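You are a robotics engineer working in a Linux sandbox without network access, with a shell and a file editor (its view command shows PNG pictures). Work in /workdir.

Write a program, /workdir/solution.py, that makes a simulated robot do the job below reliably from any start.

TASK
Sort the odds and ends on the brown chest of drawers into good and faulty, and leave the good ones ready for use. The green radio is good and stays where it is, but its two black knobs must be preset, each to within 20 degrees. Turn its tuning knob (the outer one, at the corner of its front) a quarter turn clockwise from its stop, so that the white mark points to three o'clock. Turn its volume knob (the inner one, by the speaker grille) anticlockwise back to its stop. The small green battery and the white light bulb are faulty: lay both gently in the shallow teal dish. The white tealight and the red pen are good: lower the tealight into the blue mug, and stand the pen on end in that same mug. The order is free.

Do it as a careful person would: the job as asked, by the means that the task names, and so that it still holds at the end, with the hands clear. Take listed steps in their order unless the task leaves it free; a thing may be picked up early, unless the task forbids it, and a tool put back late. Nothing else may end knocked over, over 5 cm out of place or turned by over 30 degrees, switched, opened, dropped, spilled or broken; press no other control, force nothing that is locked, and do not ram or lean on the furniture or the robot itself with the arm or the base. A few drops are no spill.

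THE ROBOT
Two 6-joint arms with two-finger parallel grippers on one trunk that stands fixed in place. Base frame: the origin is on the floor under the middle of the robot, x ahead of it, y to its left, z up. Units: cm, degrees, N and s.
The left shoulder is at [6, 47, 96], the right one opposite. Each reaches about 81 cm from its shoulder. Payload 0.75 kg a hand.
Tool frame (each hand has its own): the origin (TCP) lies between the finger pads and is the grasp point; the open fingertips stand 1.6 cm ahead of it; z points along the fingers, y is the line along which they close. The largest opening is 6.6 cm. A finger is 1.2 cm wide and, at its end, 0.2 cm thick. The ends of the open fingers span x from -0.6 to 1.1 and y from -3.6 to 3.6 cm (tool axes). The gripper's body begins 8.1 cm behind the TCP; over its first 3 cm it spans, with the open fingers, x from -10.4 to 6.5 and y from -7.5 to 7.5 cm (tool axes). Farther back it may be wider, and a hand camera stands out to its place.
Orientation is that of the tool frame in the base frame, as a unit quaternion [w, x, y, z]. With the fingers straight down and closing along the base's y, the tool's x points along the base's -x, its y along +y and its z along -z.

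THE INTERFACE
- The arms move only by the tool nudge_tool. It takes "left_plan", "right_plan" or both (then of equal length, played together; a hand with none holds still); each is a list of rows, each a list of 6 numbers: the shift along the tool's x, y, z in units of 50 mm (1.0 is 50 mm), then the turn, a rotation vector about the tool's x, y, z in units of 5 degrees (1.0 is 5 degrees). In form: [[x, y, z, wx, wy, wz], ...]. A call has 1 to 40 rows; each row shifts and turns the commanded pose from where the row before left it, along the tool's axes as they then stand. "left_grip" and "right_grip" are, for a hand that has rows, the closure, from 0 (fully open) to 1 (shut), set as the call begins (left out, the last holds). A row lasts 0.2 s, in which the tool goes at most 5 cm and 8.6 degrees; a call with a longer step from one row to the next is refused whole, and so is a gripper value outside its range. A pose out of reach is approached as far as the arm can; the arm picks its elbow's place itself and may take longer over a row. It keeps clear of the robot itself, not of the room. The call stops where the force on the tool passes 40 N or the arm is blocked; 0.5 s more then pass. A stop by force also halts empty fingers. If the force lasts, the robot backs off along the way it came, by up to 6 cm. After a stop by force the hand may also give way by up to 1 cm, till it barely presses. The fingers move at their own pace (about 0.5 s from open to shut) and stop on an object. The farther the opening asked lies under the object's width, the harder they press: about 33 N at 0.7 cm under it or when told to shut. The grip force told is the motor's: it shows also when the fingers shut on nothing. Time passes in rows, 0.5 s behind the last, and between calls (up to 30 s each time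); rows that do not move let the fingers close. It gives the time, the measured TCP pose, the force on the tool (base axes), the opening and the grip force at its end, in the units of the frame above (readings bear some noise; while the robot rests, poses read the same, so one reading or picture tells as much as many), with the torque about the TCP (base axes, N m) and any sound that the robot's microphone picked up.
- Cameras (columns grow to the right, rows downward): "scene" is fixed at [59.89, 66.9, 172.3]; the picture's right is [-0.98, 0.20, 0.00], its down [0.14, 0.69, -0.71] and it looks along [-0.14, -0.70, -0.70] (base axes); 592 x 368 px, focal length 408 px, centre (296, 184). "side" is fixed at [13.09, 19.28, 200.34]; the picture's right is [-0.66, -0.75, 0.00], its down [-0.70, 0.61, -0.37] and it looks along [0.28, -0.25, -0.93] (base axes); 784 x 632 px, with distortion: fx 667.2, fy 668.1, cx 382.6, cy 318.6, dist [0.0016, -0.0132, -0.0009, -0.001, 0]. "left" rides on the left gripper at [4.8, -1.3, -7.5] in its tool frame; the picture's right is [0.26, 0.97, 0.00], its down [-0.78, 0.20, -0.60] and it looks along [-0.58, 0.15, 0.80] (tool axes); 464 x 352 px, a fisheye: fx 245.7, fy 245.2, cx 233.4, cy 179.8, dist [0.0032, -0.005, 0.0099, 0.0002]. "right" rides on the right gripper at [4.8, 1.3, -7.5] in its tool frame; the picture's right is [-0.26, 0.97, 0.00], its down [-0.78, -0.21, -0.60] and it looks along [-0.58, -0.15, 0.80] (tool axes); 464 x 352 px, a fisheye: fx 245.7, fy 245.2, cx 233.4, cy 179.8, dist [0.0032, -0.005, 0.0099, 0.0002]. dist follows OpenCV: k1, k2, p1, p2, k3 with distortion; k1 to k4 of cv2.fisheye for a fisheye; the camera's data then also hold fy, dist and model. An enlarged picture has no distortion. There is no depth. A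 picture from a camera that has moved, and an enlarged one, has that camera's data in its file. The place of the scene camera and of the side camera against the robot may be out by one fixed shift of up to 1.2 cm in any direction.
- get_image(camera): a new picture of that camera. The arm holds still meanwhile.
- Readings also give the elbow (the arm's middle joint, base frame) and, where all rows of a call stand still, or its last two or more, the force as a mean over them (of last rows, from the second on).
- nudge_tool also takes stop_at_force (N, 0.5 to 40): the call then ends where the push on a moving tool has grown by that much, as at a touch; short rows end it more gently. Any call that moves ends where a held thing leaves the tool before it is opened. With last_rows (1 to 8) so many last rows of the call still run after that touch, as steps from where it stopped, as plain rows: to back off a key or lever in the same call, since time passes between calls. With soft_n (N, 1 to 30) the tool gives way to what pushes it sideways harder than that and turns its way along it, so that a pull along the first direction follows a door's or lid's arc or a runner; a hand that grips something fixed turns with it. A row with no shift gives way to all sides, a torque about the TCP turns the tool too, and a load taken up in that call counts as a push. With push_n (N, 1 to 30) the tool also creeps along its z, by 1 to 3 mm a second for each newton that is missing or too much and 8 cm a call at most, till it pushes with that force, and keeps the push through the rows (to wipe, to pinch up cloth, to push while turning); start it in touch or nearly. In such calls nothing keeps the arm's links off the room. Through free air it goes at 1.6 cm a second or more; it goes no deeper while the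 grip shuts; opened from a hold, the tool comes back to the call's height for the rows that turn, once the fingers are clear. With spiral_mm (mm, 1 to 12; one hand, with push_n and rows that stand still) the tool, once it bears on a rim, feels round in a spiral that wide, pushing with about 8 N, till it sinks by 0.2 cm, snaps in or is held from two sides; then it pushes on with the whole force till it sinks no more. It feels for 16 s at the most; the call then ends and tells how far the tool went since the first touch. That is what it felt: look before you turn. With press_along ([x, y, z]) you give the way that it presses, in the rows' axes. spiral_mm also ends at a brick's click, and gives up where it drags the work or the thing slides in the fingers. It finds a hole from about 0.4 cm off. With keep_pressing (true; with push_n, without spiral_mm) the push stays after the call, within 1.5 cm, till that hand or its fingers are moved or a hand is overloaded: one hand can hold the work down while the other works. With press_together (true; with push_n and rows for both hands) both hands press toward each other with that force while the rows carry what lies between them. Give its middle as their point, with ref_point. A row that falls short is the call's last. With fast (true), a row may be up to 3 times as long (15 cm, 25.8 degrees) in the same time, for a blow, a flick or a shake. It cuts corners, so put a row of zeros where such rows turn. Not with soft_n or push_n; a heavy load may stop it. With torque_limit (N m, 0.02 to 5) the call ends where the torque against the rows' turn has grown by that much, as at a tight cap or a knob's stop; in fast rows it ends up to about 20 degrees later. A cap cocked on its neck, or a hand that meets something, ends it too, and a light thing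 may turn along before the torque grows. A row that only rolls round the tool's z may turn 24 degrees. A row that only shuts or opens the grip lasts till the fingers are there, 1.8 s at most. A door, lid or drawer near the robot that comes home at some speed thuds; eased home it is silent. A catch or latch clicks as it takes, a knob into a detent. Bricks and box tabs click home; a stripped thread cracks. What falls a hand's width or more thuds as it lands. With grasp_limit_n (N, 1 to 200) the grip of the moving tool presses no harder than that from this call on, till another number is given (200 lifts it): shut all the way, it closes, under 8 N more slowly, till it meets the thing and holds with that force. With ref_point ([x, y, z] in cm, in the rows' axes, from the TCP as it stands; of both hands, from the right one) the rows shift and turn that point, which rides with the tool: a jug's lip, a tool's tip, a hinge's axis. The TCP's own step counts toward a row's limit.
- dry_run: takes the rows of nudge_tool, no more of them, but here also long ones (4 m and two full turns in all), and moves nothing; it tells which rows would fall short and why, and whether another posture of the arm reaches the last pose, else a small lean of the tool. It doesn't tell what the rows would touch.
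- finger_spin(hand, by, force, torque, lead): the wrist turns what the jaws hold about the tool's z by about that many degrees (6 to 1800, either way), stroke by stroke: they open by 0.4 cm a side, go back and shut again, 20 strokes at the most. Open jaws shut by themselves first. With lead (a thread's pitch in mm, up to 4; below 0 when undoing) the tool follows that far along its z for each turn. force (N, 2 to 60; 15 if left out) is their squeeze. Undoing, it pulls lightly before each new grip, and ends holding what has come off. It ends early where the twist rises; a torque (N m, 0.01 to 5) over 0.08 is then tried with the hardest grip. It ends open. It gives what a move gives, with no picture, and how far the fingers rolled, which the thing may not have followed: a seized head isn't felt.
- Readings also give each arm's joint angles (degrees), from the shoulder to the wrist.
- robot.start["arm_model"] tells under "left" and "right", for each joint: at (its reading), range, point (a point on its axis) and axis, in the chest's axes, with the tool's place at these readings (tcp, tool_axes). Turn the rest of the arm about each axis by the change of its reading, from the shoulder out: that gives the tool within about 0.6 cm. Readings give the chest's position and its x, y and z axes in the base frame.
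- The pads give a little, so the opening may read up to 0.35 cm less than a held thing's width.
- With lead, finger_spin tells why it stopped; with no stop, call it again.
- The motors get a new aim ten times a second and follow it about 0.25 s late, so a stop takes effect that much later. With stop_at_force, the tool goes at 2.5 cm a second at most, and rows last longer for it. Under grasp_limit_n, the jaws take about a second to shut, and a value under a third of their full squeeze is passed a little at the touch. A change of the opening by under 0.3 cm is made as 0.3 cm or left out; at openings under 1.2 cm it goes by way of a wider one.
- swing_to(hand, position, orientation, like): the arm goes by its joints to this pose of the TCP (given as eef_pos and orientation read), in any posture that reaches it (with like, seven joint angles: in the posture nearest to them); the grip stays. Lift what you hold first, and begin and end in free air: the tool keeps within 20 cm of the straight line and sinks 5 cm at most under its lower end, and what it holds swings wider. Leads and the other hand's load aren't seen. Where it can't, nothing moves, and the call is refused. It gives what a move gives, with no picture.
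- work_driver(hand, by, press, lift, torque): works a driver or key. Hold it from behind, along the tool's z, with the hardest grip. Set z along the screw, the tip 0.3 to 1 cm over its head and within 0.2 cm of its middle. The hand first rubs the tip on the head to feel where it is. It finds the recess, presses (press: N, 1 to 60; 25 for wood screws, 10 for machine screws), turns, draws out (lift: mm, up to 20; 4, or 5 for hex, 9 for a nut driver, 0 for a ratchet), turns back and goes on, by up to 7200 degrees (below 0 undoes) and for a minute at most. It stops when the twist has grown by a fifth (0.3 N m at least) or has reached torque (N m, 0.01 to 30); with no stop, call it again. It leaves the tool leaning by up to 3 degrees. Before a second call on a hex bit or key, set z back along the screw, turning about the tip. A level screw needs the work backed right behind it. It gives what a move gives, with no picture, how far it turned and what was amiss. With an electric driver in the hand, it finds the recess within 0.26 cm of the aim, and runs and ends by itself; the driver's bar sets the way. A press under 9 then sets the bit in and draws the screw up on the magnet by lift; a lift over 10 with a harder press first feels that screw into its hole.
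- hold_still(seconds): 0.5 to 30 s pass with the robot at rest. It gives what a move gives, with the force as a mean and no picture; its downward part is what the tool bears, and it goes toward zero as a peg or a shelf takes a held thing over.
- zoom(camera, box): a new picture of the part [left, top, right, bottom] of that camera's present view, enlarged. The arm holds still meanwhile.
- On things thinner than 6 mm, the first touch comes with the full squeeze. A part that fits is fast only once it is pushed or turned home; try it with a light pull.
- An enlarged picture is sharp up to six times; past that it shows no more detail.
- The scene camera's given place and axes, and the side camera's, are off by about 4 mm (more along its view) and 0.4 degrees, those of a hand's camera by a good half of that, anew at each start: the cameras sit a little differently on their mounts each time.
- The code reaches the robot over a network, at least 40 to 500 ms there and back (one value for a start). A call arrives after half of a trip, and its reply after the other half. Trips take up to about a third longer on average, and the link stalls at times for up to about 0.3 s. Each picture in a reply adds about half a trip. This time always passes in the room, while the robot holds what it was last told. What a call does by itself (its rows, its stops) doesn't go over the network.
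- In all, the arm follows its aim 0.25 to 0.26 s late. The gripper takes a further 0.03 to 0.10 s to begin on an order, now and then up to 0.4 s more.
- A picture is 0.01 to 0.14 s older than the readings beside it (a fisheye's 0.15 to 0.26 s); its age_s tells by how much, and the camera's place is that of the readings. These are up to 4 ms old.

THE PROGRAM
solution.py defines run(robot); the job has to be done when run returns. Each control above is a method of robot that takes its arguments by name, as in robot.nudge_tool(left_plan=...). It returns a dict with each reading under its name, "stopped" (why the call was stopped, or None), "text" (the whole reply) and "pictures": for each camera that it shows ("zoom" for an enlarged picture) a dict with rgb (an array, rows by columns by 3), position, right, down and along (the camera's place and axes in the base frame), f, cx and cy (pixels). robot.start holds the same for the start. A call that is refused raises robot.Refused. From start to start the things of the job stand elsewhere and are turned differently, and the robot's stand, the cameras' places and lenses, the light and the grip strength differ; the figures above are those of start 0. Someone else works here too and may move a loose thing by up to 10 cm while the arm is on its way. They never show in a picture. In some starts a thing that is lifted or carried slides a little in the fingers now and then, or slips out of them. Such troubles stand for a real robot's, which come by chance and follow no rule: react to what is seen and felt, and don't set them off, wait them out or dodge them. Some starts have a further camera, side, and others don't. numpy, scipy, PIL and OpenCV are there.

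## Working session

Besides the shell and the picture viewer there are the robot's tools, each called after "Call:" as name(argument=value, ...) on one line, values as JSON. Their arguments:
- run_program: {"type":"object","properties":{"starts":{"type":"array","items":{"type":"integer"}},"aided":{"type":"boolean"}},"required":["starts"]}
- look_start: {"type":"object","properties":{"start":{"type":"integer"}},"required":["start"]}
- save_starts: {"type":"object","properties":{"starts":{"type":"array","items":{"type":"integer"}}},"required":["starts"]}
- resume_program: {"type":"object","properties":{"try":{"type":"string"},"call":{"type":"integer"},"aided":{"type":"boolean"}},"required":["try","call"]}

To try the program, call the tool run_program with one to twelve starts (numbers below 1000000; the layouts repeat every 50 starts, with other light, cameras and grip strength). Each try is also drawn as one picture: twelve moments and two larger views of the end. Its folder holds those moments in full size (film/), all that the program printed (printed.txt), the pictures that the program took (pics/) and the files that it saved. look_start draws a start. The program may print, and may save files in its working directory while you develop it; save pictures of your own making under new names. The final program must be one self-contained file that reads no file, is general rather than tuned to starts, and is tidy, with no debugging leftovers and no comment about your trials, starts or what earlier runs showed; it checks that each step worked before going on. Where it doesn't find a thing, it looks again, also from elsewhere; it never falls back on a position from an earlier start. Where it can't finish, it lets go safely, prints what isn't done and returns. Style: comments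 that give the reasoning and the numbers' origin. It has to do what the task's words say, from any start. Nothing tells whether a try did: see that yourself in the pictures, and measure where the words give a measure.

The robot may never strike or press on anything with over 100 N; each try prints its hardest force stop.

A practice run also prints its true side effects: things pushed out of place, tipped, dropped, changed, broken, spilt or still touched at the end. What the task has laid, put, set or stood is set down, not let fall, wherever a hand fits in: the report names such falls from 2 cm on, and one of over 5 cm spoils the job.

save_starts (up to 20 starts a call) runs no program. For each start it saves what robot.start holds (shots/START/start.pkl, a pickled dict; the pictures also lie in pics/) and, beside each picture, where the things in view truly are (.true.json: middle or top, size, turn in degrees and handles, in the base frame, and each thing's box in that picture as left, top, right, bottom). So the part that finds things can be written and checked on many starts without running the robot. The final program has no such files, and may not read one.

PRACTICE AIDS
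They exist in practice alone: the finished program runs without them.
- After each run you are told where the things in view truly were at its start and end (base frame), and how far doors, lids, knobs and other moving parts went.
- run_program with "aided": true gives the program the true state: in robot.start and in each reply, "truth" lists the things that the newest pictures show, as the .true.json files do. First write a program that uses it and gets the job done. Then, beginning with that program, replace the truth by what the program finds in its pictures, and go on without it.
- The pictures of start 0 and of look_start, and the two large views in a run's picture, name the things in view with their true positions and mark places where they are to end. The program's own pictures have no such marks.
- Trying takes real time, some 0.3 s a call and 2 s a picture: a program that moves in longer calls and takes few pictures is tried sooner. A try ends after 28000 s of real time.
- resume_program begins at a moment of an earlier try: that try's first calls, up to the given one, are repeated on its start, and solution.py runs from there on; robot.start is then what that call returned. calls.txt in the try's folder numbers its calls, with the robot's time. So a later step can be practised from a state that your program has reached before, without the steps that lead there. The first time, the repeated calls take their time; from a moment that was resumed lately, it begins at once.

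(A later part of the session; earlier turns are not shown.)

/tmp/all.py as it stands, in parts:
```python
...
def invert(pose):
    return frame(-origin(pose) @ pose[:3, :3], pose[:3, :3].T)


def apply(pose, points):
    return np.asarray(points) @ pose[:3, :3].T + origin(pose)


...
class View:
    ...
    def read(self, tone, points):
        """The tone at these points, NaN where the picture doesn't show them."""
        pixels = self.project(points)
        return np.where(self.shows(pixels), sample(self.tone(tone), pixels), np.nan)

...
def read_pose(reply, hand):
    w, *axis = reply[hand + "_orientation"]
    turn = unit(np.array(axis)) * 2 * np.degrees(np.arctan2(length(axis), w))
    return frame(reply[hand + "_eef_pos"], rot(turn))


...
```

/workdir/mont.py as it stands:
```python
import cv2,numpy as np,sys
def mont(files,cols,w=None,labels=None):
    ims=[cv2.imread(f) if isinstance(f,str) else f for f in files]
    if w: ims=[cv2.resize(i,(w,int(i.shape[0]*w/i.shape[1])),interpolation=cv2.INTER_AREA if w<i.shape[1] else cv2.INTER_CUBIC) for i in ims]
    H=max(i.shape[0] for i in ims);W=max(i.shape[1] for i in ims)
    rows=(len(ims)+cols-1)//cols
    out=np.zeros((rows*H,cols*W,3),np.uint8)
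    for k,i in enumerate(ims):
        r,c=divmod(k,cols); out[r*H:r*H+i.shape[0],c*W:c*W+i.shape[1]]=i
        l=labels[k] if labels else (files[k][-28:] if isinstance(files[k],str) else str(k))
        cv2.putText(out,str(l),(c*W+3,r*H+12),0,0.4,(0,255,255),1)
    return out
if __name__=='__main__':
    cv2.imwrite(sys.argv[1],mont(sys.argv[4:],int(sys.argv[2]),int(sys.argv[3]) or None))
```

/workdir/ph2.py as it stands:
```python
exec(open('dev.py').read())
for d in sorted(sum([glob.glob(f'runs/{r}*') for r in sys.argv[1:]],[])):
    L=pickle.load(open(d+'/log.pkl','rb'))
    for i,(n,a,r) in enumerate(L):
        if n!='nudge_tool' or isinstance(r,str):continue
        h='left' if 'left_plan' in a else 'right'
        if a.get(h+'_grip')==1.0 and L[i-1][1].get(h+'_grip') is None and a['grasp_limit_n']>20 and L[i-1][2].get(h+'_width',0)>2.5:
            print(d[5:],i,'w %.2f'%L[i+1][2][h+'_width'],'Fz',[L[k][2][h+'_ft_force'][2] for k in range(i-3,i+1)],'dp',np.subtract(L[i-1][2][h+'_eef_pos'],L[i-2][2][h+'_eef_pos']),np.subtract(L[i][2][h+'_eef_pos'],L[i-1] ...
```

```bash
cd /workdir; cat src/e_world.py src/c_kin.py
```

```text
# ------------------------------------------------------- what is known, and how well

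# The hands lie up to 2 cm and 9 degrees from where they are read. Most of that
# acts like fixed offsets of the six joints (largest at the wrist) and of the
# arm's foot. About 0.3 cm and 1 degree remain, which change with the posture.
ARM_SPREAD = [1, 2, 2, 4, 4, 4] + [0.6] * 3
POSTURE_SPREAD = [0.3] * 3 + [1.0] * 3
CAMERA_SPREAD = [0.8] * 3 + [0.4] * 3   # the fixed cameras, from their data sheet
NEW_SPREAD = [6, 6, 40]                 # a thing just found: x, y, heading


class World:
    """Kalman filter over the things' places and the errors of arms and cameras."""

    def __init__(self):
        spreads = {hand: ARM_SPREAD + POSTURE_SPREAD for hand in HANDS}
        spreads.update(scene=CAMERA_SPREAD, side=CAMERA_SPREAD)
        spreads.update({name: NEW_SPREAD for name in LOOKS})
        ends = np.cumsum([len(spread) for spread in spreads.values()])
        self.slots = {key: np.arange(end - len(spreads[key]), end) for key, end in zip(spreads, ends)}
        self.mean = np.zeros(ends[-1])
        self.covariance = np.diag(np.concatenate(list(spreads.values())) ** 2.0)
        self.looked_from = {hand: np.eye(4) for hand in HANDS}
        self.known = set()      # things whose place on the chest is known
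        self.missing = set()    # those that a hand camera didn't find there
        self.taken = set()      # things in a hand or in the mug, which aren't searched for
        self.pen_stands = False
        self.handle_votes = np.zeros(36)
        self.tip_votes = 0.0
        self.tealight_offset = np.zeros(3)      # from the mug's middle, once it is in

    # -- poses

    def pose(self, name, state=None):
        x, y, turn = (self.mean if state is None else state)[self.slots[name]]
        if name == "mug":
            turn = 10.0 * self.handle_votes.argmax()
        level = DISH_FLOOR if name != "dish" and self.in_dish((x, y)) else 0.0
        return frame((x, y, TABLE + level), rot_z(turn))

    def place(self, name):
        return origin(self.pose(name))

    def found(self, name):
        return name in self.known - self.missing

    def in_dish(self, point):
        return "dish" in self.known and length(point[:2] - self.mean[self.slots["dish"]][:2]) < DISH_R - 0.7

    def posture_share(self, hand, pose):
        """How much of the posture's error at the last look still holds at this pose."""
        change = difference(pose, self.looked_from[hand])
        return np.exp(-(length(change[:3]) / 16) ** 2 - (length(change[3:]) / 40) ** 2)

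    def tool(self, hand, joints, state=None):
        """True pose of the tool when the joints read so."""
        errors = (self.mean if state is None else state)[self.slots[hand]]
        pose = shifted(forward(hand, joints + errors[:6]), errors[6:9])
        return nudged(pose, self.posture_share(hand, pose) * errors[9:])

    def joints(self, hand, pose):
        """What the joints must read for the tool to be truly at this pose."""
        errors = self.mean[self.slots[hand]]
        pose = nudged(pose, -self.posture_share(hand, pose) * errors[9:])
        return inverse(hand, shifted(pose, -errors[6:9])) - errors[:6]

    def camera(self, camera, view, state=None):
        """True pose of the camera that took this picture."""
        if camera in HANDS:
            return self.tool(camera, view.joints, state) @ view.mount
        return nudged(view.given, (self.mean if state is None else state)[self.slots[camera]])

    def hidden(self, view, points, name):
        """Which points lie behind another thing, seen from the camera."""
        rays = points[:, None] + unit(origin(view.pose) - points)[:, None] * np.arange(0.8, 24, 0.6)[:, None]
        rays[length(rays - points[:, None]) > length(origin(view.pose) - points)[:, None]] = 0
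        behind = np.zeros(len(points), bool)
        for other in self.known & {"radio", "mug", "bulb", "dish"} - {name}:
            behind |= (solid_distance(SOLIDS[other], self.pose(other), rays) < 0.25).any(1)
        return behind

    # -- changes

    def loosen(self, name, shift, turn):
        """Allow for the thing having moved by about that much."""
        slot = self.slots[name]
        self.covariance[slot, slot] += np.square([shift, shift, turn])

    def put(self, name, pose):
        """Expect a thing where it was let go."""
        self.mean, self.covariance = self.afresh(name, (*origin(pose)[:2], bearing(pose[:, 0])), [1.2, 1.2, 12])
        self.taken.discard(name)
        self.known.add(name)

    def lose(self, name, pose):
        """Note where a thing got away, to search from there."""
        self.put(name, pose)
        self.loosen(name, 2.0, 30)
        self.missing.add(name)

    def take(self, name):
        self.known.discard(name)
        self.taken.add(name)

    def afresh(self, name, place, spread):
        """Mean and covariance with all that was known of this thing replaced."""
        mean, covariance, slot = self.mean.copy(), self.covariance.copy(), self.slots[name]
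        mean[slot] = place
        covariance[slot] = covariance[:, slot] = 0
        covariance[slot, slot] = np.square(spread)
        return mean, covariance

    def change_posture(self, hand, joints):
        """Let the posture's error fade by how far the hand went since its last look."""
        pose, slot = self.tool(hand, joints), self.slots[hand][9:]
        share = min(self.posture_share(hand, pose), 0.99)
        self.mean[slot] *= share
        self.covariance[slot] *= share
        self.covariance[:, slot] *= share
        self.covariance[slot, slot] += (1 - share ** 2) * np.square(POSTURE_SPREAD)
        self.looked_from[hand] = pose

    # -- pictures

    def absorb(self, camera, view):
        """Find the things in a picture and learn from them; returns those seen."""
        if camera in HANDS:
            self.change_posture(camera, view.joints)
        seen = set()
        for name in LOOKS:
            view.pose = self.camera(camera, view)
            if name not in self.taken and self.sight(camera, view, name):
                seen.add(name)
        view.pose = self.camera(camera, view)
        if "mug" in seen:
            self.vote_on_handle(view)
        if "pen" in seen:
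            self.vote_on_tip(view)
        return seen

    def sight(self, camera, view, name):
        """Look for a thing where it was and, unless it is plainly there, elsewhere."""
        best, to_beat = None, LOOKS[name].match
        if name in self.known:
            self.loosen(name, 0.03, 0.2)
            guess = self.expect(camera, view, name, self.mean, self.covariance)
            radius = min(2.5 * np.sqrt(np.linalg.eigvalsh(guess.spread[:3, :3])[-1]), 6)
            fit = self.measure(view, name, guess, snap(view, guess.parts, guess.pose, guess.spread, radius)[1])
            if fit.shown > 0.3 and fit.match > 0.55 and fit.surprise < 22:
                best, to_beat = (guess, fit), max(to_beat, fit.match + 0.17)
            elif fit.shown > 0.6 and camera in HANDS and self.seen_from_above(view, name):
                self.missing.add(name)
        if to_beat < 1:
            for guess, fit in self.search(camera, view, name):
                if fit.match > to_beat:
                    best, to_beat = (guess, fit), fit.match
        if best is None:
            return False
        guess, fit = best
        if name == "pen" and guess.mean is not self.mean:
            self.tip_votes = 0.0
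        gain = guess.covariance @ guess.jacobian.T @ np.linalg.inv(guess.spread)
        self.mean = guess.mean + gain @ difference(fit.pose, guess.pose)
        covariance = guess.covariance - gain @ (guess.spread - fit.covariance) @ gain.T
        self.covariance = (covariance + covariance.T) / 2
        self.known.add(name)
        self.missing.discard(name)
        return True

    def seen_from_above(self, view, name):
        """From lower down a thing may stand against the white wall, which spoils its outline."""
        top = self.place(name) + LOOKS[name].parts[0][0][:, 2].max() * UP
        return unit(origin(view.pose) - top)[2] > 0.6

    def search(self, camera, view, name):
        """Fit the thing to the most promising patches of its colour; yields sound fits.

        A thing is moved by 10 cm at most, so patches farther off count only
        once it has been missed.
        """
        look, starts = LOOKS[name], []
        middle = look.parts[0][0].mean(0) * [1, 1, 0]
        for x, y, long_axis in find_patches(view, name):
            patch = np.array([x, y, TABLE + look.level])
            if self.found(name) and length(patch - self.place(name)) > 17:
                continue
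            if name != "radio" and self.hidden(view, patch[None], name)[0]:
                continue
            for turn in look.turns or [long_axis]:
                place = patch - rot_z(turn) @ middle
                guess = self.expect(camera, view, name, *self.afresh(name, (*place[:2], turn), NEW_SPREAD))
                radius = 7 if name in ("radio", "mug", "dish") else 2
                starts.append((*snap(view, guess.parts, guess.pose, guess.spread, radius), guess))
        for _, start, guess in sorted(starts, key=lambda start: -start[0])[:3]:
            fit = self.measure(view, name, guess, start)
            on_chest = (name in ("radio", "mug") or self.in_dish(origin(fit.pose))
                        or view.brown_share(view.rims(guess.parts, fit.pose)[0]) > 0.3 + 0.3 * (look.area < 20))
            if fit.shown > 0.6 and fit.surprise < 14 and fit.contrast > 17 and on_chest:
                yield guess, fit

    def measure(self, view, name, guess, start):
        return fit_outline(view, guess.parts, guess.pose, guess.spread, start,
                           lambda points: self.hidden(view, points, name))

    def expect(self, camera, view, name, mean, covariance):
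        """Where the thing should appear under this belief, and how far off that may be."""
        pose = self.pose(name, mean)
        jacobian = np.zeros((6, len(mean)))
        jacobian[[0, 1, 5], self.slots[name]] = 1
        for index in self.slots[camera]:
            state = mean.copy()
            state[index] += 0.1
            apparent = view.pose @ invert(self.camera(camera, view, state)) @ pose
            jacobian[:, index] = difference(apparent, pose) / 0.1
        # Each sighting errs by itself: blur changes a thing's size and so its
        # distance by 2 %, and its place by 0.6 pixels; the shapes are good to 0.5 mm.
        ray, blur = origin(pose) - origin(view.pose), 0.05 + 0.6 / view.scale(origin(pose))
        noise = np.diag(np.square([blur, blur, blur, 1.5, 1.5, 0.7]))
        noise[:3, :3] += np.outer(ray, ray) * 0.02 ** 2
        parts = LOOKS[name].parts
        if name == "radio" and unit(ray) @ pose[:3, 0] < 0.3:
            parts = parts[:1]       # its front is seen edge on
        return Guess(mean, covariance, parts, pose, jacobian, jacobian @ covariance @ jacobian.T + noise)

    def vote_on_handle(self, view):
        """The mug's handle is where blue shows beside its body."""
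        loop = np.array([[5, 0, 8.1], [6.3, 0, 7.7], [7.1, 0, 6.5], [7, 0, 5], [6.1, 0, 3.5], [5, 0, 2.7]])
        place = self.place("mug")
        points = np.array([apply(frame(place, rot_z(turn)), loop) for turn in range(0, 360, 10)])
        body = np.float32(view.rims(LOOKS["mug"].parts, frame(place))[0].pixels)
        beside = [[cv2.pointPolygonTest(body, tuple(pixel), True) < -2 for pixel in row]
                  for row in view.project(points)]
        blue = np.nan_to_num(np.clip(view.read("blue", points) / 15, -1, 1))
        self.handle_votes = 0.8 * self.handle_votes + (blue * beside).sum(1)

    def vote_on_tip(self, view):
        """The pen's tip is at the end where the black grip follows the barrel."""
        along = np.linspace(4.8, 7, 8)[:, None]
        ends = [view.read("cork", apply(self.pose("pen"), sign * along * [1, 0, 0] + UP * PEN_R))
                for sign in (1, -1)]
        beside = [view.read("cork", apply(self.pose("pen"), sign * along * [1, 0, 0] + [0, 1.8, 0]))
                  for sign in (1, -1)]
        darker = np.nan_to_num(np.clip(1 - np.divide(ends, np.maximum(beside, 1)), -0.1, 0.6) - 0.2)
        self.tip_votes += (darker[0] - darker[1]).mean() * view.scale(self.place("pen"))
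        if self.tip_votes < 0:
            self.mean[self.slots["pen"][2]] += 180
            self.tip_votes *= -1


# A belief about the world, with the thing's pose under it, the derivative of
# that pose as the camera would see it, and its covariance.
Guess = namedtuple("Guess", "mean covariance parts pose jacobian spread")


def read_mark(view, world, knob):
    """Where a knob's white mark points, in degrees clockwise from 12 o'clock."""
    pose = world.pose("radio") @ frame(KNOBS[knob])
    parts = [(lathe([-1, 0, 0], [(0, KNOB_R), (KNOB_LENGTH, KNOB_R)]), "black", 48)]
    spread = np.diag(np.square([0.1, 0.3, 0.3, 0.5, 0.5, 0.5]))
    fit = fit_outline(view, parts, pose, spread, pose, lambda points: points[:, 2] < TABLE)
    angles = np.arange(0, 360, 3)
    spokes = np.array([rot_x(angle) @ UP for angle in angles])[:, None] * np.linspace(0.55, 1.05, 6)[:, None]
    white = np.nan_to_num(view.read("white", apply(fit.pose, spokes - [MARK_HEIGHT, 0, 0]))).mean(1)
    peak = np.maximum(white - (white.max() + np.median(white)) / 2, 0)
    if fit.match < 0.5 or white.max() < np.median(white) + 12 or np.count_nonzero(peak) > 15:
        raise Trouble(f"the {knob} knob's mark can't be made out")
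    return np.degrees(np.angle(peak @ np.exp(1j * np.radians(angles))))


def tealight_in_mug(view, world):
    """Whether the tealight lies in the mug; if so, its offset from the middle is noted.

    Little light gets down there, but its top is still brighter than the floor
    round it, by a step of about 20 in the dark tone.
    """
    offsets = block(np.arange(-1.6, 1.7, 0.1), np.arange(-1.6, 1.7, 0.1), [0])
    offsets = offsets[length(offsets) < 1.65]
    ring = lathe(UP, [(0, 1)], count=36)
    middles = (world.place("mug") + (MUG_FLOOR + TEALIGHT_H) * UP + offsets)[:, None]
    inner, outer = middles + ring * (TEALIGHT_R - 0.15), middles + ring * (TEALIGHT_R + 0.2)
    steps = np.clip(view.read("dark", outer) - view.read("dark", inner), -15, 25)
    steps[~through_rim(view, world, outer, -0.2)] = np.nan
    scores = np.nansum(steps, 1) / np.maximum(np.isfinite(steps).sum(1), len(ring) / 2)
    if scores.max() > 6:
        world.tealight_offset = offsets[scores.argmax()]
    return scores.max() > 6


def pen_in_mug(view, world):
    """Whether the pen's barrel, which is far redder than wood, fills 0.5 cm2 of the mug's opening."""
    cells = np.arange(-MUG_BORE, MUG_BORE, 0.1)
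    points = block(cells, cells, [MUG_H])
    points = world.place("mug") + points[length(points[:, :2]) < MUG_BORE]
    return np.sum(view.read("redness", points) > 1.55) * 0.1 ** 2 > 0.5


def through_rim(view, world, points, margin):
    """Which of these points in the mug can be seen through its opening."""
    rim, rays = world.place("mug") + MUG_H * UP, origin(view.pose) - points
    crossings = points + rays * ((rim - points)[..., 2:] / rays[..., 2:])
    return length(crossings - rim) < MUG_BORE + margin
# ------------------------------------------------------------ the robot's shape
# Lengths and ranges are those of robot.start["arm_model"]. The joints are
# waist, shoulder, elbow, forearm roll, wrist bend and wrist spin.

HANDS = ("left", "right")
SHOULDERS = {"left": np.array([6.0, 47.0, 96.0]), "right": np.array([6.0, -47.0, 96.0])}
UPPER_ARM, CRANK, FOREARM, WRIST_TO_TCP = 30.585, 11.23, 30.0, 20.0
# The ranges keep a few degrees from the stops, and well away from a straight
# elbow (11) or wrist (0), where small moves of the tool need large ones of joints.
JOINT_LOW = np.array([-120, -95, 33, -165, 14, -168])
JOINT_HIGH = np.array([120, 64, 165, 165, 121, 168])
OPEN, FINGERTIP = 6.6, 1.6
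PAD_TIP = np.array([0.25, 0, FINGERTIP])    # where the pads' middle line ends


def forward(hand, joints):
    """Pose of the tool at these joint angles."""
    waist = rot_z(joints[0])
    forearm = waist @ rot_y(joints[1] + joints[2])
    axes = forearm @ rot_z(joints[3]) @ rot_y(joints[4]) @ rot_z(joints[5])
    elbow = SHOULDERS[hand] + UPPER_ARM * (waist @ rot_y(joints[1] + CRANK))[:, 2]
    return frame(elbow + FOREARM * forearm[:, 2] + WRIST_TO_TCP * axes[:, 2], axes)


def wrist_of(pose):
    return origin(pose) - WRIST_TO_TCP * pose[:3, 2]


def reach_to(hand, wrist):
    """The first three joints, elbow up; out of reach the elbow comes out straight."""
    span = wrist - SHOULDERS[hand]
    cosine = (span @ span - UPPER_ARM ** 2 - FOREARM ** 2) / (2 * UPPER_ARM * FOREARM)
    fold = np.arccos(np.clip(cosine, -1, 1))
    pitch = (np.arctan2(length(span[:2]), span[2])
             - np.arctan2(FOREARM * np.sin(fold), UPPER_ARM + FOREARM * np.cos(fold)))
    return bearing(span), np.degrees(pitch) - CRANK, np.degrees(fold) + CRANK


def inverse(hand, pose):
    """Joint angles for a pose of the tool."""
    waist, shoulder, elbow = reach_to(hand, wrist_of(pose))
    rest = (rot_z(waist) @ rot_y(shoulder + elbow)).T @ pose[:3, :3]
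    bend = np.degrees(np.arccos(np.clip(rest[2, 2], -1, 1)))
    return np.array([waist, shoulder, elbow, bearing(rest[:, 2]), bend,
                     bearing((-rest[2, 0], rest[2, 1]))])


def within_range(joints):
    return bool(np.all((JOINT_LOW <= joints) & (joints <= JOINT_HIGH)))


def strain(joints):
    """Cost of a posture: near 0 when easy, 1 and more near a limit, infinite beyond."""
    if not within_range(joints):
        return np.inf
    _, _, elbow, roll, bend, spin = joints
    excess = [(52 - elbow) / 12, (32 - bend) / 12, (bend - 108) / 12,
              (abs(roll) - 60) / 90, (abs(spin) - 60) / 110]
    return np.sum(np.maximum(excess, 0) ** 2)


def aim(turn, lean, roll=0.0):
    """Tool axes: the fingers lean from straight down toward the heading turn.

    They close level and square to that heading, unless rolled about it.
    """
    return rot_z(turn) @ rot_x(roll) @ rot_y(-lean) @ DOWN


def backed(pose, distance):
    """The pose drawn back along the fingers."""
    return shifted(pose, -distance * pose[:3, 2])


def finger(side, width, depths):
    """Edge points of a finger at these depths behind its tip (tool axes).

    Its outline in the hand cameras is that of a pyramid, 1.0 x 0.2 cm at the
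    tip and 3.2 x 1.6 cm at a depth of 4 cm.
    """
    points = []
    for depth in depths:
        xs = np.linspace(max(-0.19 - 0.345 * depth, -3.0), min(0.78 + 0.2 * depth, 2.2), 3)
        ys = np.minimum([0.09 * depth, 0.19 + 0.44 * depth], [0.5, 2.8])
        points.append(block(xs, side * (width / 2 + ys), [FINGERTIP - depth]))
    return np.concatenate(points)


def fingers(width, depths):
    return np.concatenate([finger(side, width, depths) for side in (1, -1)])


HAND_BODY = np.concatenate([
    block((-3, 0, 3), np.linspace(-7.5, 7.5, 9), (-8.1, -11.3)),            # the fingers' rail
    block((-10.8, -8.4, -6), (-2.2, 0, 2.2), (-9, -11.5, -14)),             # housing on its back
    block((3.5, 6.5), (-2.8, 0, 2.8), (-7.3, -9.7))])                       # hand camera


def hull(width, load=()):
    """Points of the hand and what it holds (tool axes), and the room each needs.

    The tips are placed to about 0.2 cm, and a degree's error adds to that
    farther back. The wrist is a row of balls of radius 3.5 cm.
    """
    tips = fingers(width, (0, 0.7, 1.4, 2.1, 2.8, 3.8, 5, 6.5, 8.2))
    points = [tips, HAND_BODY, block([0], [0], (-13, -16.5, -20)), np.reshape(load, (-1, 3))]
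    rooms = [0.15 + 0.04 * (FINGERTIP - tips[:, 2]), 0.6, 4.1, 0.1]
    return np.concatenate(points), np.concatenate(
        [np.broadcast_to(room, len(part)) for room, part in zip(rooms, points)])
```

```bash
cd /workdir; ls runs/013_start215; head -60 runs/013_start215/calls.txt | cut -c1-200; python3 mv.py 013_start215 | head -40; python3 ph2.py 013
```

```text
calls.txt
debug.txt
film
film.png
log.pkl
pics
printed.txt
solution.py
1 7.8 s nudge_tool
2 13.6 s nudge_tool
3 13.7 s get_image
4 13.8 s get_image
5 17.9 s nudge_tool
6 17.9 s get_image
7 21.7 s nudge_tool
8 21.8 s get_image
9 25.1 s nudge_tool
10 25.1 s get_image
11 31.6 s nudge_tool
12 35.2 s nudge_tool
13 35.2 s get_image
14 39.2 s nudge_tool
15 39.3 s get_image
16 42.6 s nudge_tool
17 42.6 s get_image
18 49.6 s nudge_tool
19 49.6 s get_image
20 51.8 s nudge_tool
21 51.8 s get_image
22 53.6 s nudge_tool
23 55.2 s nudge_tool
24 55.9 s nudge_tool
25 57.9 s nudge_tool
26 59.0 s nudge_tool
27 61.0 s nudge_tool
28 61.0 s get_image
29 67.0 s nudge_tool
30 67.0 s get_image
31 69.1 s nudge_tool
32 70.2 s nudge_tool
33 72.4 s nudge_tool
34 77.4 s nudge_tool
35 77.5 s get_image
36 77.7 s get_image
37 82.8 s nudge_tool
38 82.9 s get_image
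39 86.2 s nudge_tool
40 86.3 s get_image
41 90.5 s nudge_tool
42 90.5 s get_image
43 95.9 s nudge_tool
44 95.9 s get_image
45 101.0 s nudge_tool
46 101.0 s get_image
47 105.8 s nudge_tool
48 105.8 s get_image
49 114.9 s nudge_tool
50 115.0 s get_image
51 124.2 s nudge_tool
52 126.1 s nudge_tool
53 126.2 s get_image
54 135.2 s nudge_tool
55 141.0 s nudge_tool
56 141.0 s get_image
57 147.1 s nudge_tool
58 147.2 s get_image
59 151.4 s nudge_tool
60 151.5 s get_image
runs/013_start215
  31 ['heard: thud'] stopped in row 6 (right hand): the held thing left the tool; the commanded pose is now the measured one
  30-31 aa battery [ 45.1 -40.8  95.7]+[ -2.5 -11.7 -15. ] tilt 140 hand [ 44. -41.  94.]
  31-32 aa battery [ 42.6 -52.5  80.7]+[-5.2 -2.2  0. ] tilt 65 hand [ 44. -41.  94.]
  218-219 tealight [51.8 29.4 94.1]+[-0.1  0.  -6.5] tilt 0 hand [52. 29. 95.]
  307-308 tealight [51.7 29.4 87.5]+[0.  0.5 0. ] tilt 0 hand [52. 28. 98.]
013_start17 25 w 1.32 Fz [5.9, 17.6, -2.4, -0.1] dp [-0.15  0.    0.  ] [0.   0.08 0.04]
013_start17 153 w 1.10 Fz [3.1, 13.9, 0.0, -0.6] dp [-0.01  0.    0.01] [0.08 0.06 0.02]
013_start19 25 w 1.32 Fz [6.0, 12.1, -0.5, -0.8] dp [0.   0.   0.01] [0.01 0.01 0.02]
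013_start19 168 w 1.08 Fz [5.3, 11.8, 1.9, 0.8] dp [-0.02  0.   -0.01] [0.08 0.09 0.02]
013_start202 26 w 1.33 Fz [4.8, 6.3, -3.9, 0.2] dp [ 0.08 -0.01  0.24] [-0.02  0.04  0.01]
013_start202 158 w 0.81 Fz [3.3, 14.7, -2.5, -0.7] dp [ 0.03 -0.03  0.  ] [0.04 0.11 0.01]
013_start205 26 w 1.32 Fz [6.5, 8.9, 0.5, 0.2] dp [-0.02 -0.01  0.01] [-0.01 -0.02  0.  ]
013_start205 159 w 1.10 Fz [2.4, 6.3, -2.7, 0.0] dp [ 0.02 -0.01  0.  ] [ 0.   -0.01  0.01]
013_start209 27 w 1.32 Fz [-5.2, 13.5, -0.6, 0.0] dp [0.02 0.   0.  ] [ 0.11 -0.03  0.01]
013_start209 163 w 1.06 Fz [-1.4, 6.2, 1.4, -0.2] dp [0.   0.01 0.  ] [0.08 0.05 0.  ]
013_start210 25 w 1.32 Fz [6.8, 12.8, -4.2, 0.3] dp [-0.02 -0.01  0.  ] [-0.1   0.02  0.02]
013_start210 163 w 1.10 Fz [2.4, 10.9, 0.4, -0.4] dp [ 0.02 -0.01  0.  ] [-0.03 -0.03  0.02]
013_start211 25 w 1.32 Fz [-1.4, 12.8, -0.8, 0.0] dp [-0.01  0.   -0.02] [-0.03  0.04  0.02]
013_start211 161 w 1.11 Fz [2.7, 5.1, -1.7, 0.5] dp [-0.02 -0.05  0.  ] [-0.02  0.06  0.  ]
013_start212 25 w 1.32 Fz [6.1, 10.7, -1.9, 0.6] dp [ 0.   -0.06  0.04] [0.05 0.04 0.01]
013_start212 163 w 1.06 Fz [4.0, 7.7, -0.8, 0.1] dp [-0.04 -0.09  0.04] [-0.01 -0.04  0.05]
013_start214 26 w 1.31 Fz [-7.9, 6.3, -3.1, -0.4] dp [0.02 0.02 0.02] [0.03 0.02 0.08]
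013_start214 164 w 1.08 Fz [-8.2, 8.9, -1.4, -0.7] dp [-0.01  0.01  0.03] [0.   0.   0.01]
013_start215 25 w 1.31 Fz [6.6, 3.5, -4.2, -0.8] dp [ 0.09  0.04 -0.04] [0.   0.   0.03]
013_start215 295 w 0.82 Fz [1.0, 3.2, -2.6, -0.8] dp [-0.04 -0.01  0.  ] [0.02 0.04 0.  ]
013_start216 25 w 1.29 Fz [5.1, 9.4, -3.2, 1.1] dp [ 0.04 -0.01  0.1 ] [0.01 0.02 0.04]
013_start216 165 w 0.84 Fz [5.3, 11.7, -3.5, -0.2] dp [0.   0.02 0.08] [ 0.04 -0.03  0.04]
013_start218 25 w 1.32 Fz [5.8, 11.0, -3.7, 0.0] dp [-0.01  0.    0.01] [ 0.02 -0.04  0.02]
013_start218 159 w 1.08 Fz [2.1, 7.3, 1.2, 0.6] dp [-0.02 -0.02  0.  ] [-0.27 -0.2  -0.02]
```

```bash
cd /workdir; cat zdev.py; cat ft.py; cat mv.py; sed -n 18,36p runs/013_start215/debug.txt | cut -c1-330
```

```text
# ======== development wrapper ========
import pickle as _pickle, sys as _sys, time as _time, traceback as _tb
_LOG = []
def _strip(r):
    r = dict(r)
    r["pictures"] = {c: {k: v for k, v in p.items() if k != "rgb"} for c, p in r.get("pictures", {}).items()}
    return r
class _Proxy:
    def __init__(s, robot):
        s._r = robot; s.start = robot.start; s.Refused = robot.Refused
        _LOG.append(("start", {}, _strip(robot.start)))
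    def __getattr__(s, name):
        def call(**k):
            try:
                r = getattr(s._r, name)(**k)
            except s.Refused as e:
                _LOG.append((name, k, str(e))); raise
            _LOG.append((name, k, _strip(r)))
            return r
        return call
_run = run
def _trace(cls, names):
    for n in names:
        def mk(f, n=n):
            def g(self, *a, **k):
                print("#%d %s %s" % (len(_LOG), n, [getattr(x, "hand", x) for x in a if not isinstance(x, (np.ndarray, tuple)) and not callable(x)]), flush=True)
                return f(self, *a, **k)
            return g
        setattr(cls, n, mk(getattr(cls, n)))
_trace(Job, ["transfer", "pick", "set_down", "release", "preset_knobs", "stroke", "recover", "seen_in_mug"])
def run(robot):
    out = _sys.stdout; _sys.stdout = open("debug.txt", "w"); t = _time.process_time()
    try:
        _run(_Proxy(robot))
    except Exception:
        _tb.print_exc(file=_sys.stdout)
    finally:
        _pickle.dump(_LOG, open("log.pkl", "wb")); _sys.stdout.close(); _sys.stdout = out
    print("".join(l for l in open("debug.txt") if not l.startswith("#"))[-700:], len(_LOG), "calls, cpu %.0f" % (_time.process_time() - t))

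_pim = pen_in_mug
def pen_in_mug(view, world):
    cells = np.arange(-MUG_BORE, MUG_BORE, 0.1); points = block(cells, cells, [MUG_H])
    points = world.place("mug") + points[length(points[:, :2]) < MUG_BORE]
    print("# area", np.sum(view.read("redness", points) > 1.55) * 0.01)
    return _pim(view, world)
# forces over calls: ft.py RUN first last hand
exec(open('dev.py').read())
d=glob.glob(f'runs/{sys.argv[1]}*')[0];L=pickle.load(open(d+'/log.pkl','rb'));h=sys.argv[4]
for i in range(int(sys.argv[2]),int(sys.argv[3])+1):
    n,a,r=L[i]
    if n!='nudge_tool' or h+'_plan' not in a:print(i,n,a.get('camera',''));continue
    print(i,len(a[h+'_plan']),'grip',a.get(h+'_grip'),'pos',r[h+'_eef_pos'],'F',r[h+'_ft_force'],'M',r[h+'_moment'],'w',r[h+'_width'],r[h+'_grasp_force'],(r['stopped'] or '')[:20])
# when did things move (truth), and where was the hand
exec(open('dev.py').read())
for run in sys.argv[1:]:
    d=glob.glob(f'runs/{run}*')[0];L=pickle.load(open(d+'/log.pkl','rb'));last={};out=[];P={}
    for i,(n,a,r) in enumerate(L):
        if isinstance(r,str):out.append(f'{i} REFUSED {r[:80]}');continue
        for h in HANDS:
            if h+'_eef_pos' in r:P[h]=(np.array(r[h+'_eef_pos']),r[h+'_grasp_force'])
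        heard=[l for l in r.get('text','').split('\n') if l.startswith('heard')]
        if heard and 'click' not in heard[0] or r.get('stopped'):out.append(f'{i} {heard} {r.get("stopped")}')
        for t in r.get('truth',[]):
            if 'centre' not in t or 'moves' in t or t['name'] in('radio cord',):continue
            c=np.array(t['centre']);nm=t['name']
            if nm in last and length(c-last[nm][0])>.35:
                near=min(HANDS,key=lambda h:length(P[h][0]-last[nm][0]))
                if not(max(P[h][1] for h in HANDS)>5 and nm in('aa battery','light bulb','tealight','pen') and min(length(P[h][0]-c) for h in HANDS)<6):
                    out.append(f'{last[nm][1]}-{i} {nm} {last[nm][0]}+{(c-last[nm][0]).round(1)} tilt {t.get("tilt")} hand {P[near][0].round()}')
            last[nm]=(c,i)
    print(d,*out,sep='\n  ')
#146 transfer ['battery']
Trouble: the battery wasn't found.
#173 recover []
#174 transfer ['bulb']
#174 pick ['bulb']
#184 set_down ['right', 'dish']
#192 release ['right', 'dish']
#196 transfer ['tealight']
#196 pick ['tealight']
#208 set_down ['left', 'mug']
#219 release ['left', 'mug']
#221 seen_in_mug ['tealight']
#223 preset_knobs []
#225 stroke ['tuning', 52.0]
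#242 stroke ['tuning', 38.9835532212968]
#259 stroke ['volume', -52.0]
#274 stroke ['volume', -38.47433577512146]
#287 transfer ['pen']
#287 pick ['pen']
```

View /workdir/runs/013_start215/film.png

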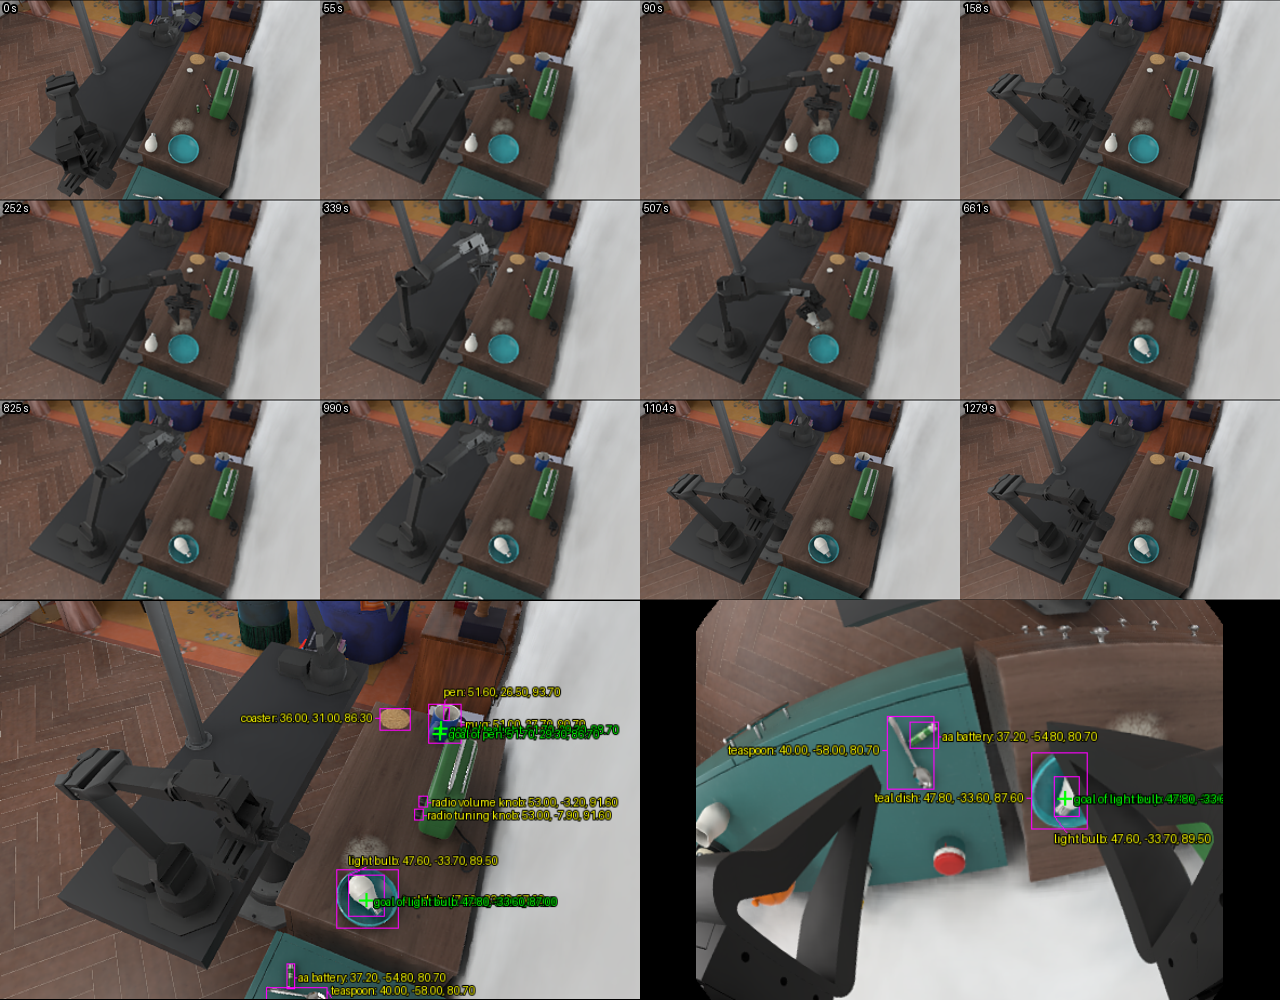

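```bash
cd /workdir; python3 ft.py 013_start215 21 33 right; cat dev.py | head -40; cat > sl.py <<'E'
# held thing in the tool frame (truth): sl.py RUN name first last hand
exec(open('dev.py').read())
d=glob.glob(f'runs/{sys.argv[1]}*')[0];L=pickle.load(open(d+'/log.pkl','rb'));h=sys.argv[5]
for i in range(int(sys.argv[3]),int(sys.argv[4])+1):
    n,a,r=L[i]
    if isinstance(r,str):continue
    if h+'_eef_pos' in r:P=read_pose(r,h)
    for t in r.get('truth',[]):
        if t['name']==sys.argv[2]:
            print(i,n,r.get('time_s'),t['centre'],'tool',apply(invert(P),t['centre']).round(2),{k:v for k,v in t.items() if k in('tilt','turn','yaw')},r.get(h+'_width'),r.get(h+'_grasp_force'))
E
python3 sl.py 013_start215 'aa battery' 20 34 right; ls runs/013_start215/pics | head -30
```

```text
21 get_image right
22 5 grip None pos [47.46, -8.73, 88.27] F [1.7, 2.4, 6.6] M [-0.23, 0.3, -0.14] w 3.4 0.1 
23 5 grip None pos [47.74, -8.61, 87.83] F [-18.8, -19.4, 3.5] M [0.03, 0.19, 0.0] w 3.43 1.3 
24 1 grip None pos [47.83, -8.57, 87.79] F [-4.5, -5.1, -4.2] M [0.25, -0.18, 0.11] w 3.4 0.1 
25 3 grip 1.0 pos [47.83, -8.57, 87.82] F [0.6, 1.7, -0.8] M [-0.1, -0.05, -0.03] w 1.31 21.1 
26 3 grip 1.0 pos [47.84, -8.57, 87.84] F [0.3, 1.0, 0.6] M [-0.09, -0.03, -0.01] w 1.31 20.8 
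27 7 grip None pos [47.96, -8.4, 90.63] F [-2.1, -2.2, -9.6] M [0.21, -0.32, 0.1] w 1.31 21.4 
28 get_image right
29 25 grip None pos [44.87, -40.57, 97.18] F [2.4, 0.2, -7.4] M [0.18, -0.11, 0.08] w 1.31 20.9 
30 get_image right
31 19 grip None pos [44.16, -40.57, 93.91] F [16.7, 6.5, 0.4] M [-0.03, 0.31, -0.16] w 0.0 2.0 stopped in row 6 (ri
32 3 grip 1.0 pos [44.14, -40.59, 93.91] F [16.2, 5.8, 1.0] M [0.0, 0.31, -0.15] w 0.0 1.5 
33 3 grip 0.8181818181818181 pos [44.14, -40.58, 93.93] F [-3.2, -0.3, -1.6] M [0.06, -0.27, 0.07] w 1.21 0.0 
import pickle,glob,json,time,sys,os
from mont import mont
SRC=''.join(open(f).read() for f in sorted(glob.glob('/workdir/src/*.py')))
open('/tmp/all.py','w').write(SRC)
exec(compile(SRC,'/tmp/all.py','exec'))
np.set_printoptions(suppress=True,linewidth=200,precision=2)
from scipy.spatial.transform import Rotation as Rot
def rpose(r,h):
    q=r[h+'_orientation']; return frame(r[h+'_eef_pos'],Rot.from_quat([q[1],q[2],q[3],q[0]]).as_matrix())
def truths(lst):
    o={}
    for t in lst:
        n=t['name']
        if n=='mug' and 'top' in t: o['mug']=np.array([*t['top'][:2],t['yaw']]);continue
        if 'centre' not in t: continue
        c=np.array(t['centre']);y=t.get('yaw',0)
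        if n=='tealight' or n=='coaster':o[n]=np.r_[c[:2],0]
        if n=='teal dish':o['dish']=np.r_[c[:2],0]
        if n=='aa battery':o['battery']=np.r_[c[:2],y]
        if n=='pen':o['pen']=np.r_[(c-2.15*heading(y))[:2],y]
        if n=='light bulb':o['bulb']=np.r_[(c+2.32*heading(y))[:2],y]
        if n=='mug':o.setdefault('mug',np.r_[(c-1.85*heading(y))[:2],y])
        if 'tuning' in n:o['radio']=np.array([t['pivot'][0],t['pivot'][1]+9.9,0])
    return o
def shot_truth(s):
    return truths([t for f in glob.glob(f'/workdir/shots/{s}/pics/*.true.json') for t in json.load(open(f))['things']])
def overlay(view,w,seen,k=1.5):
    im=np.uint8(np.clip(cv2.merge(view.channels[::-1])*(0.6+.4*view.free[...,None]),0,255));im=cv2.resize(im,None,fx=k,fy=k,interpolation=cv2.INTER_CUBIC)
    for n in w.known:
        P=[r.pixels for r in view.rims(LOOKS[n].parts,w.pose(n))]
        if n=='mug':P.append(view.project(apply(w.pose(n),[[7.5,0,6],[6,0,8],[6,0,3.3]])))
        if n=='pen':P.append(view.project(apply(w.pose(n),[[PEN_TIP,0,.5],[PEN_TIP-.3,0,.5]])))
        for u in np.concatenate(P):
            if abs(u).max()<5000: cv2.circle(im,tuple(np.int32((u+.5)*k)),1,(0,255,255) if n in seen else (255,0,255),-1)
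    return im
def mkview(pic,cam,mounts,width):
    v=View(pic)
    if cam in HANDS:
        v.mount=mounts[cam];tool=v.given@invert(v.mount);v.joints=inverse(cam,tool)
        for s in(1,-1): v.cover(apply(tool,finger(s,width,(0,4,9))))
20 nudge_tool 51.8 [47.7, -7.8, 86.7] tool [-0.97 -0.19  3.12] {'yaw': -67.0, 'tilt': 0} 3.4 0.0
21 get_image None [47.7, -7.8, 86.7] tool [-0.97 -0.19  3.12] {'yaw': -67.0, 'tilt': 0} None None
22 nudge_tool 53.6 [47.7, -7.8, 86.7] tool [-1.05 -0.17  1.5 ] {'yaw': -67.0, 'tilt': 0} 3.4 0.1
23 nudge_tool 55.2 [47.7, -7.8, 86.7] tool [-0.97  0.01  1.  ] {'yaw': -67.0, 'tilt': 0} 3.43 1.3
24 nudge_tool 55.9 [47.7, -7.8, 86.7] tool [-0.95  0.1   0.94] {'yaw': -67.0, 'tilt': 0} 3.4 0.1
25 nudge_tool 57.9 [47.9, -7.7, 86.7] tool [-0.98 -0.11  1.03] {'yaw': -67.0, 'tilt': 29} 1.31 21.1
26 nudge_tool 59.0 [48.0, -7.7, 86.8] tool [-0.93 -0.21  0.98] {'yaw': -67.0, 'tilt': 29} 1.31 20.8
27 nudge_tool 61.0 [48.1, -7.6, 89.6] tool [-0.86 -0.16  0.97] {'yaw': -67.0, 'tilt': 28} 1.31 21.4
28 get_image None [48.1, -7.6, 89.6] tool [-0.86 -0.16  0.97] {'yaw': -67.0, 'tilt': 28} None None
29 nudge_tool 67.0 [45.1, -40.8, 95.7] tool [-0.14  0.25  1.49] {'yaw': -176.0, 'tilt': 35} 1.31 20.9
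30 get_image None [45.1, -40.8, 95.7] tool [-0.14  0.25  1.49] {'yaw': -176.0, 'tilt': 35} None None
31 nudge_tool 69.1 [42.6, -52.5, 80.7] tool [ 0.94 -6.71 16.53] {'yaw': -67.0, 'tilt': 140} 0.0 2.0
32 nudge_tool 70.2 [37.4, -54.7, 80.7] tool [ 6.17 -8.5  17.57] {'yaw': -67.0, 'tilt': 65} 0.0 1.5
33 nudge_tool 72.4 [37.2, -54.8, 80.7] tool [ 6.37 -8.63 17.62] {'yaw': -67.0, 'tilt': 44} 1.21 0.0
34 nudge_tool 77.4 [37.2, -54.8, 80.7] tool [-9.97 -9.33 33.55] {'yaw': -67.0, 'tilt': 44} 6.56 0.1
000_left.json
000_left.png
000_right.json
000_right.png
000_scene.json
000_scene.png
000_side.json
000_side.png
005_scene.json
005_scene.png
006_side.json
006_side.png
008_left.json
008_left.png
011_left.json
011_left.png
013_left.json
013_left.png
017_right.json
017_right.png
020_right.json
020_right.png
022_right.json
022_right.png
025_right.json
025_right.png
027_right.json
027_right.png
036_right.json
036_right.png
```

```bash
cd /workdir; cat mont.py; ls runs/013_start215/pics/*.png | sed -n 10,22p; python3 -c "
from mont import mont
import cv2,glob
fs=sorted(glob.glob('runs/013_start215/pics/*right.png'))[4:9]
print(fs)
ims=[cv2.resize(cv2.imread(f),None,fx=1.4,fy=1.4) for f in fs[:4]]
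import numpy as np
cv2.imwrite('v/a.png',np.vstack([np.hstack(ims[:2]),np.hstack(ims[2:4])]))
"
```

```text
import cv2,numpy as np,sys
def mont(files,cols,w=None,labels=None):
    ims=[cv2.imread(f) if isinstance(f,str) else f for f in files]
    if w: ims=[cv2.resize(i,(w,int(i.shape[0]*w/i.shape[1])),interpolation=cv2.INTER_AREA if w<i.shape[1] else cv2.INTER_CUBIC) for i in ims]
    H=max(i.shape[0] for i in ims);W=max(i.shape[1] for i in ims)
    rows=(len(ims)+cols-1)//cols
    out=np.zeros((rows*H,cols*W,3),np.uint8)
    for k,i in enumerate(ims):
        r,c=divmod(k,cols); out[r*H:r*H+i.shape[0],c*W:c*W+i.shape[1]]=i
        l=labels[k] if labels else (files[k][-28:] if isinstance(files[k],str) else str(k))
        cv2.putText(out,str(l),(c*W+3,r*H+12),0,0.4,(0,255,255),1)
    return out
if __name__=='__main__':
    cv2.imwrite(sys.argv[1],mont(sys.argv[4:],int(sys.argv[2]),int(sys.argv[3]) or None))
runs/013_start215/pics/017_right.png
runs/013_start215/pics/020_right.png
runs/013_start215/pics/022_right.png
runs/013_start215/pics/025_right.png
runs/013_start215/pics/027_right.png
runs/013_start215/pics/036_right.png
runs/013_start215/pics/039_right.png
runs/013_start215/pics/045_scene.png
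runs/013_start215/pics/046_side.png
runs/013_start215/pics/049_right.png
runs/013_start215/pics/051_right.png
runs/013_start215/pics/054_right.png
runs/013_start215/pics/057_right.png
['runs/013_start215/pics/025_right.png', 'runs/013_start215/pics/027_right.png', 'runs/013_start215/pics/036_right.png', 'runs/013_start215/pics/039_right.png', 'runs/013_start215/pics/049_right.png']
```

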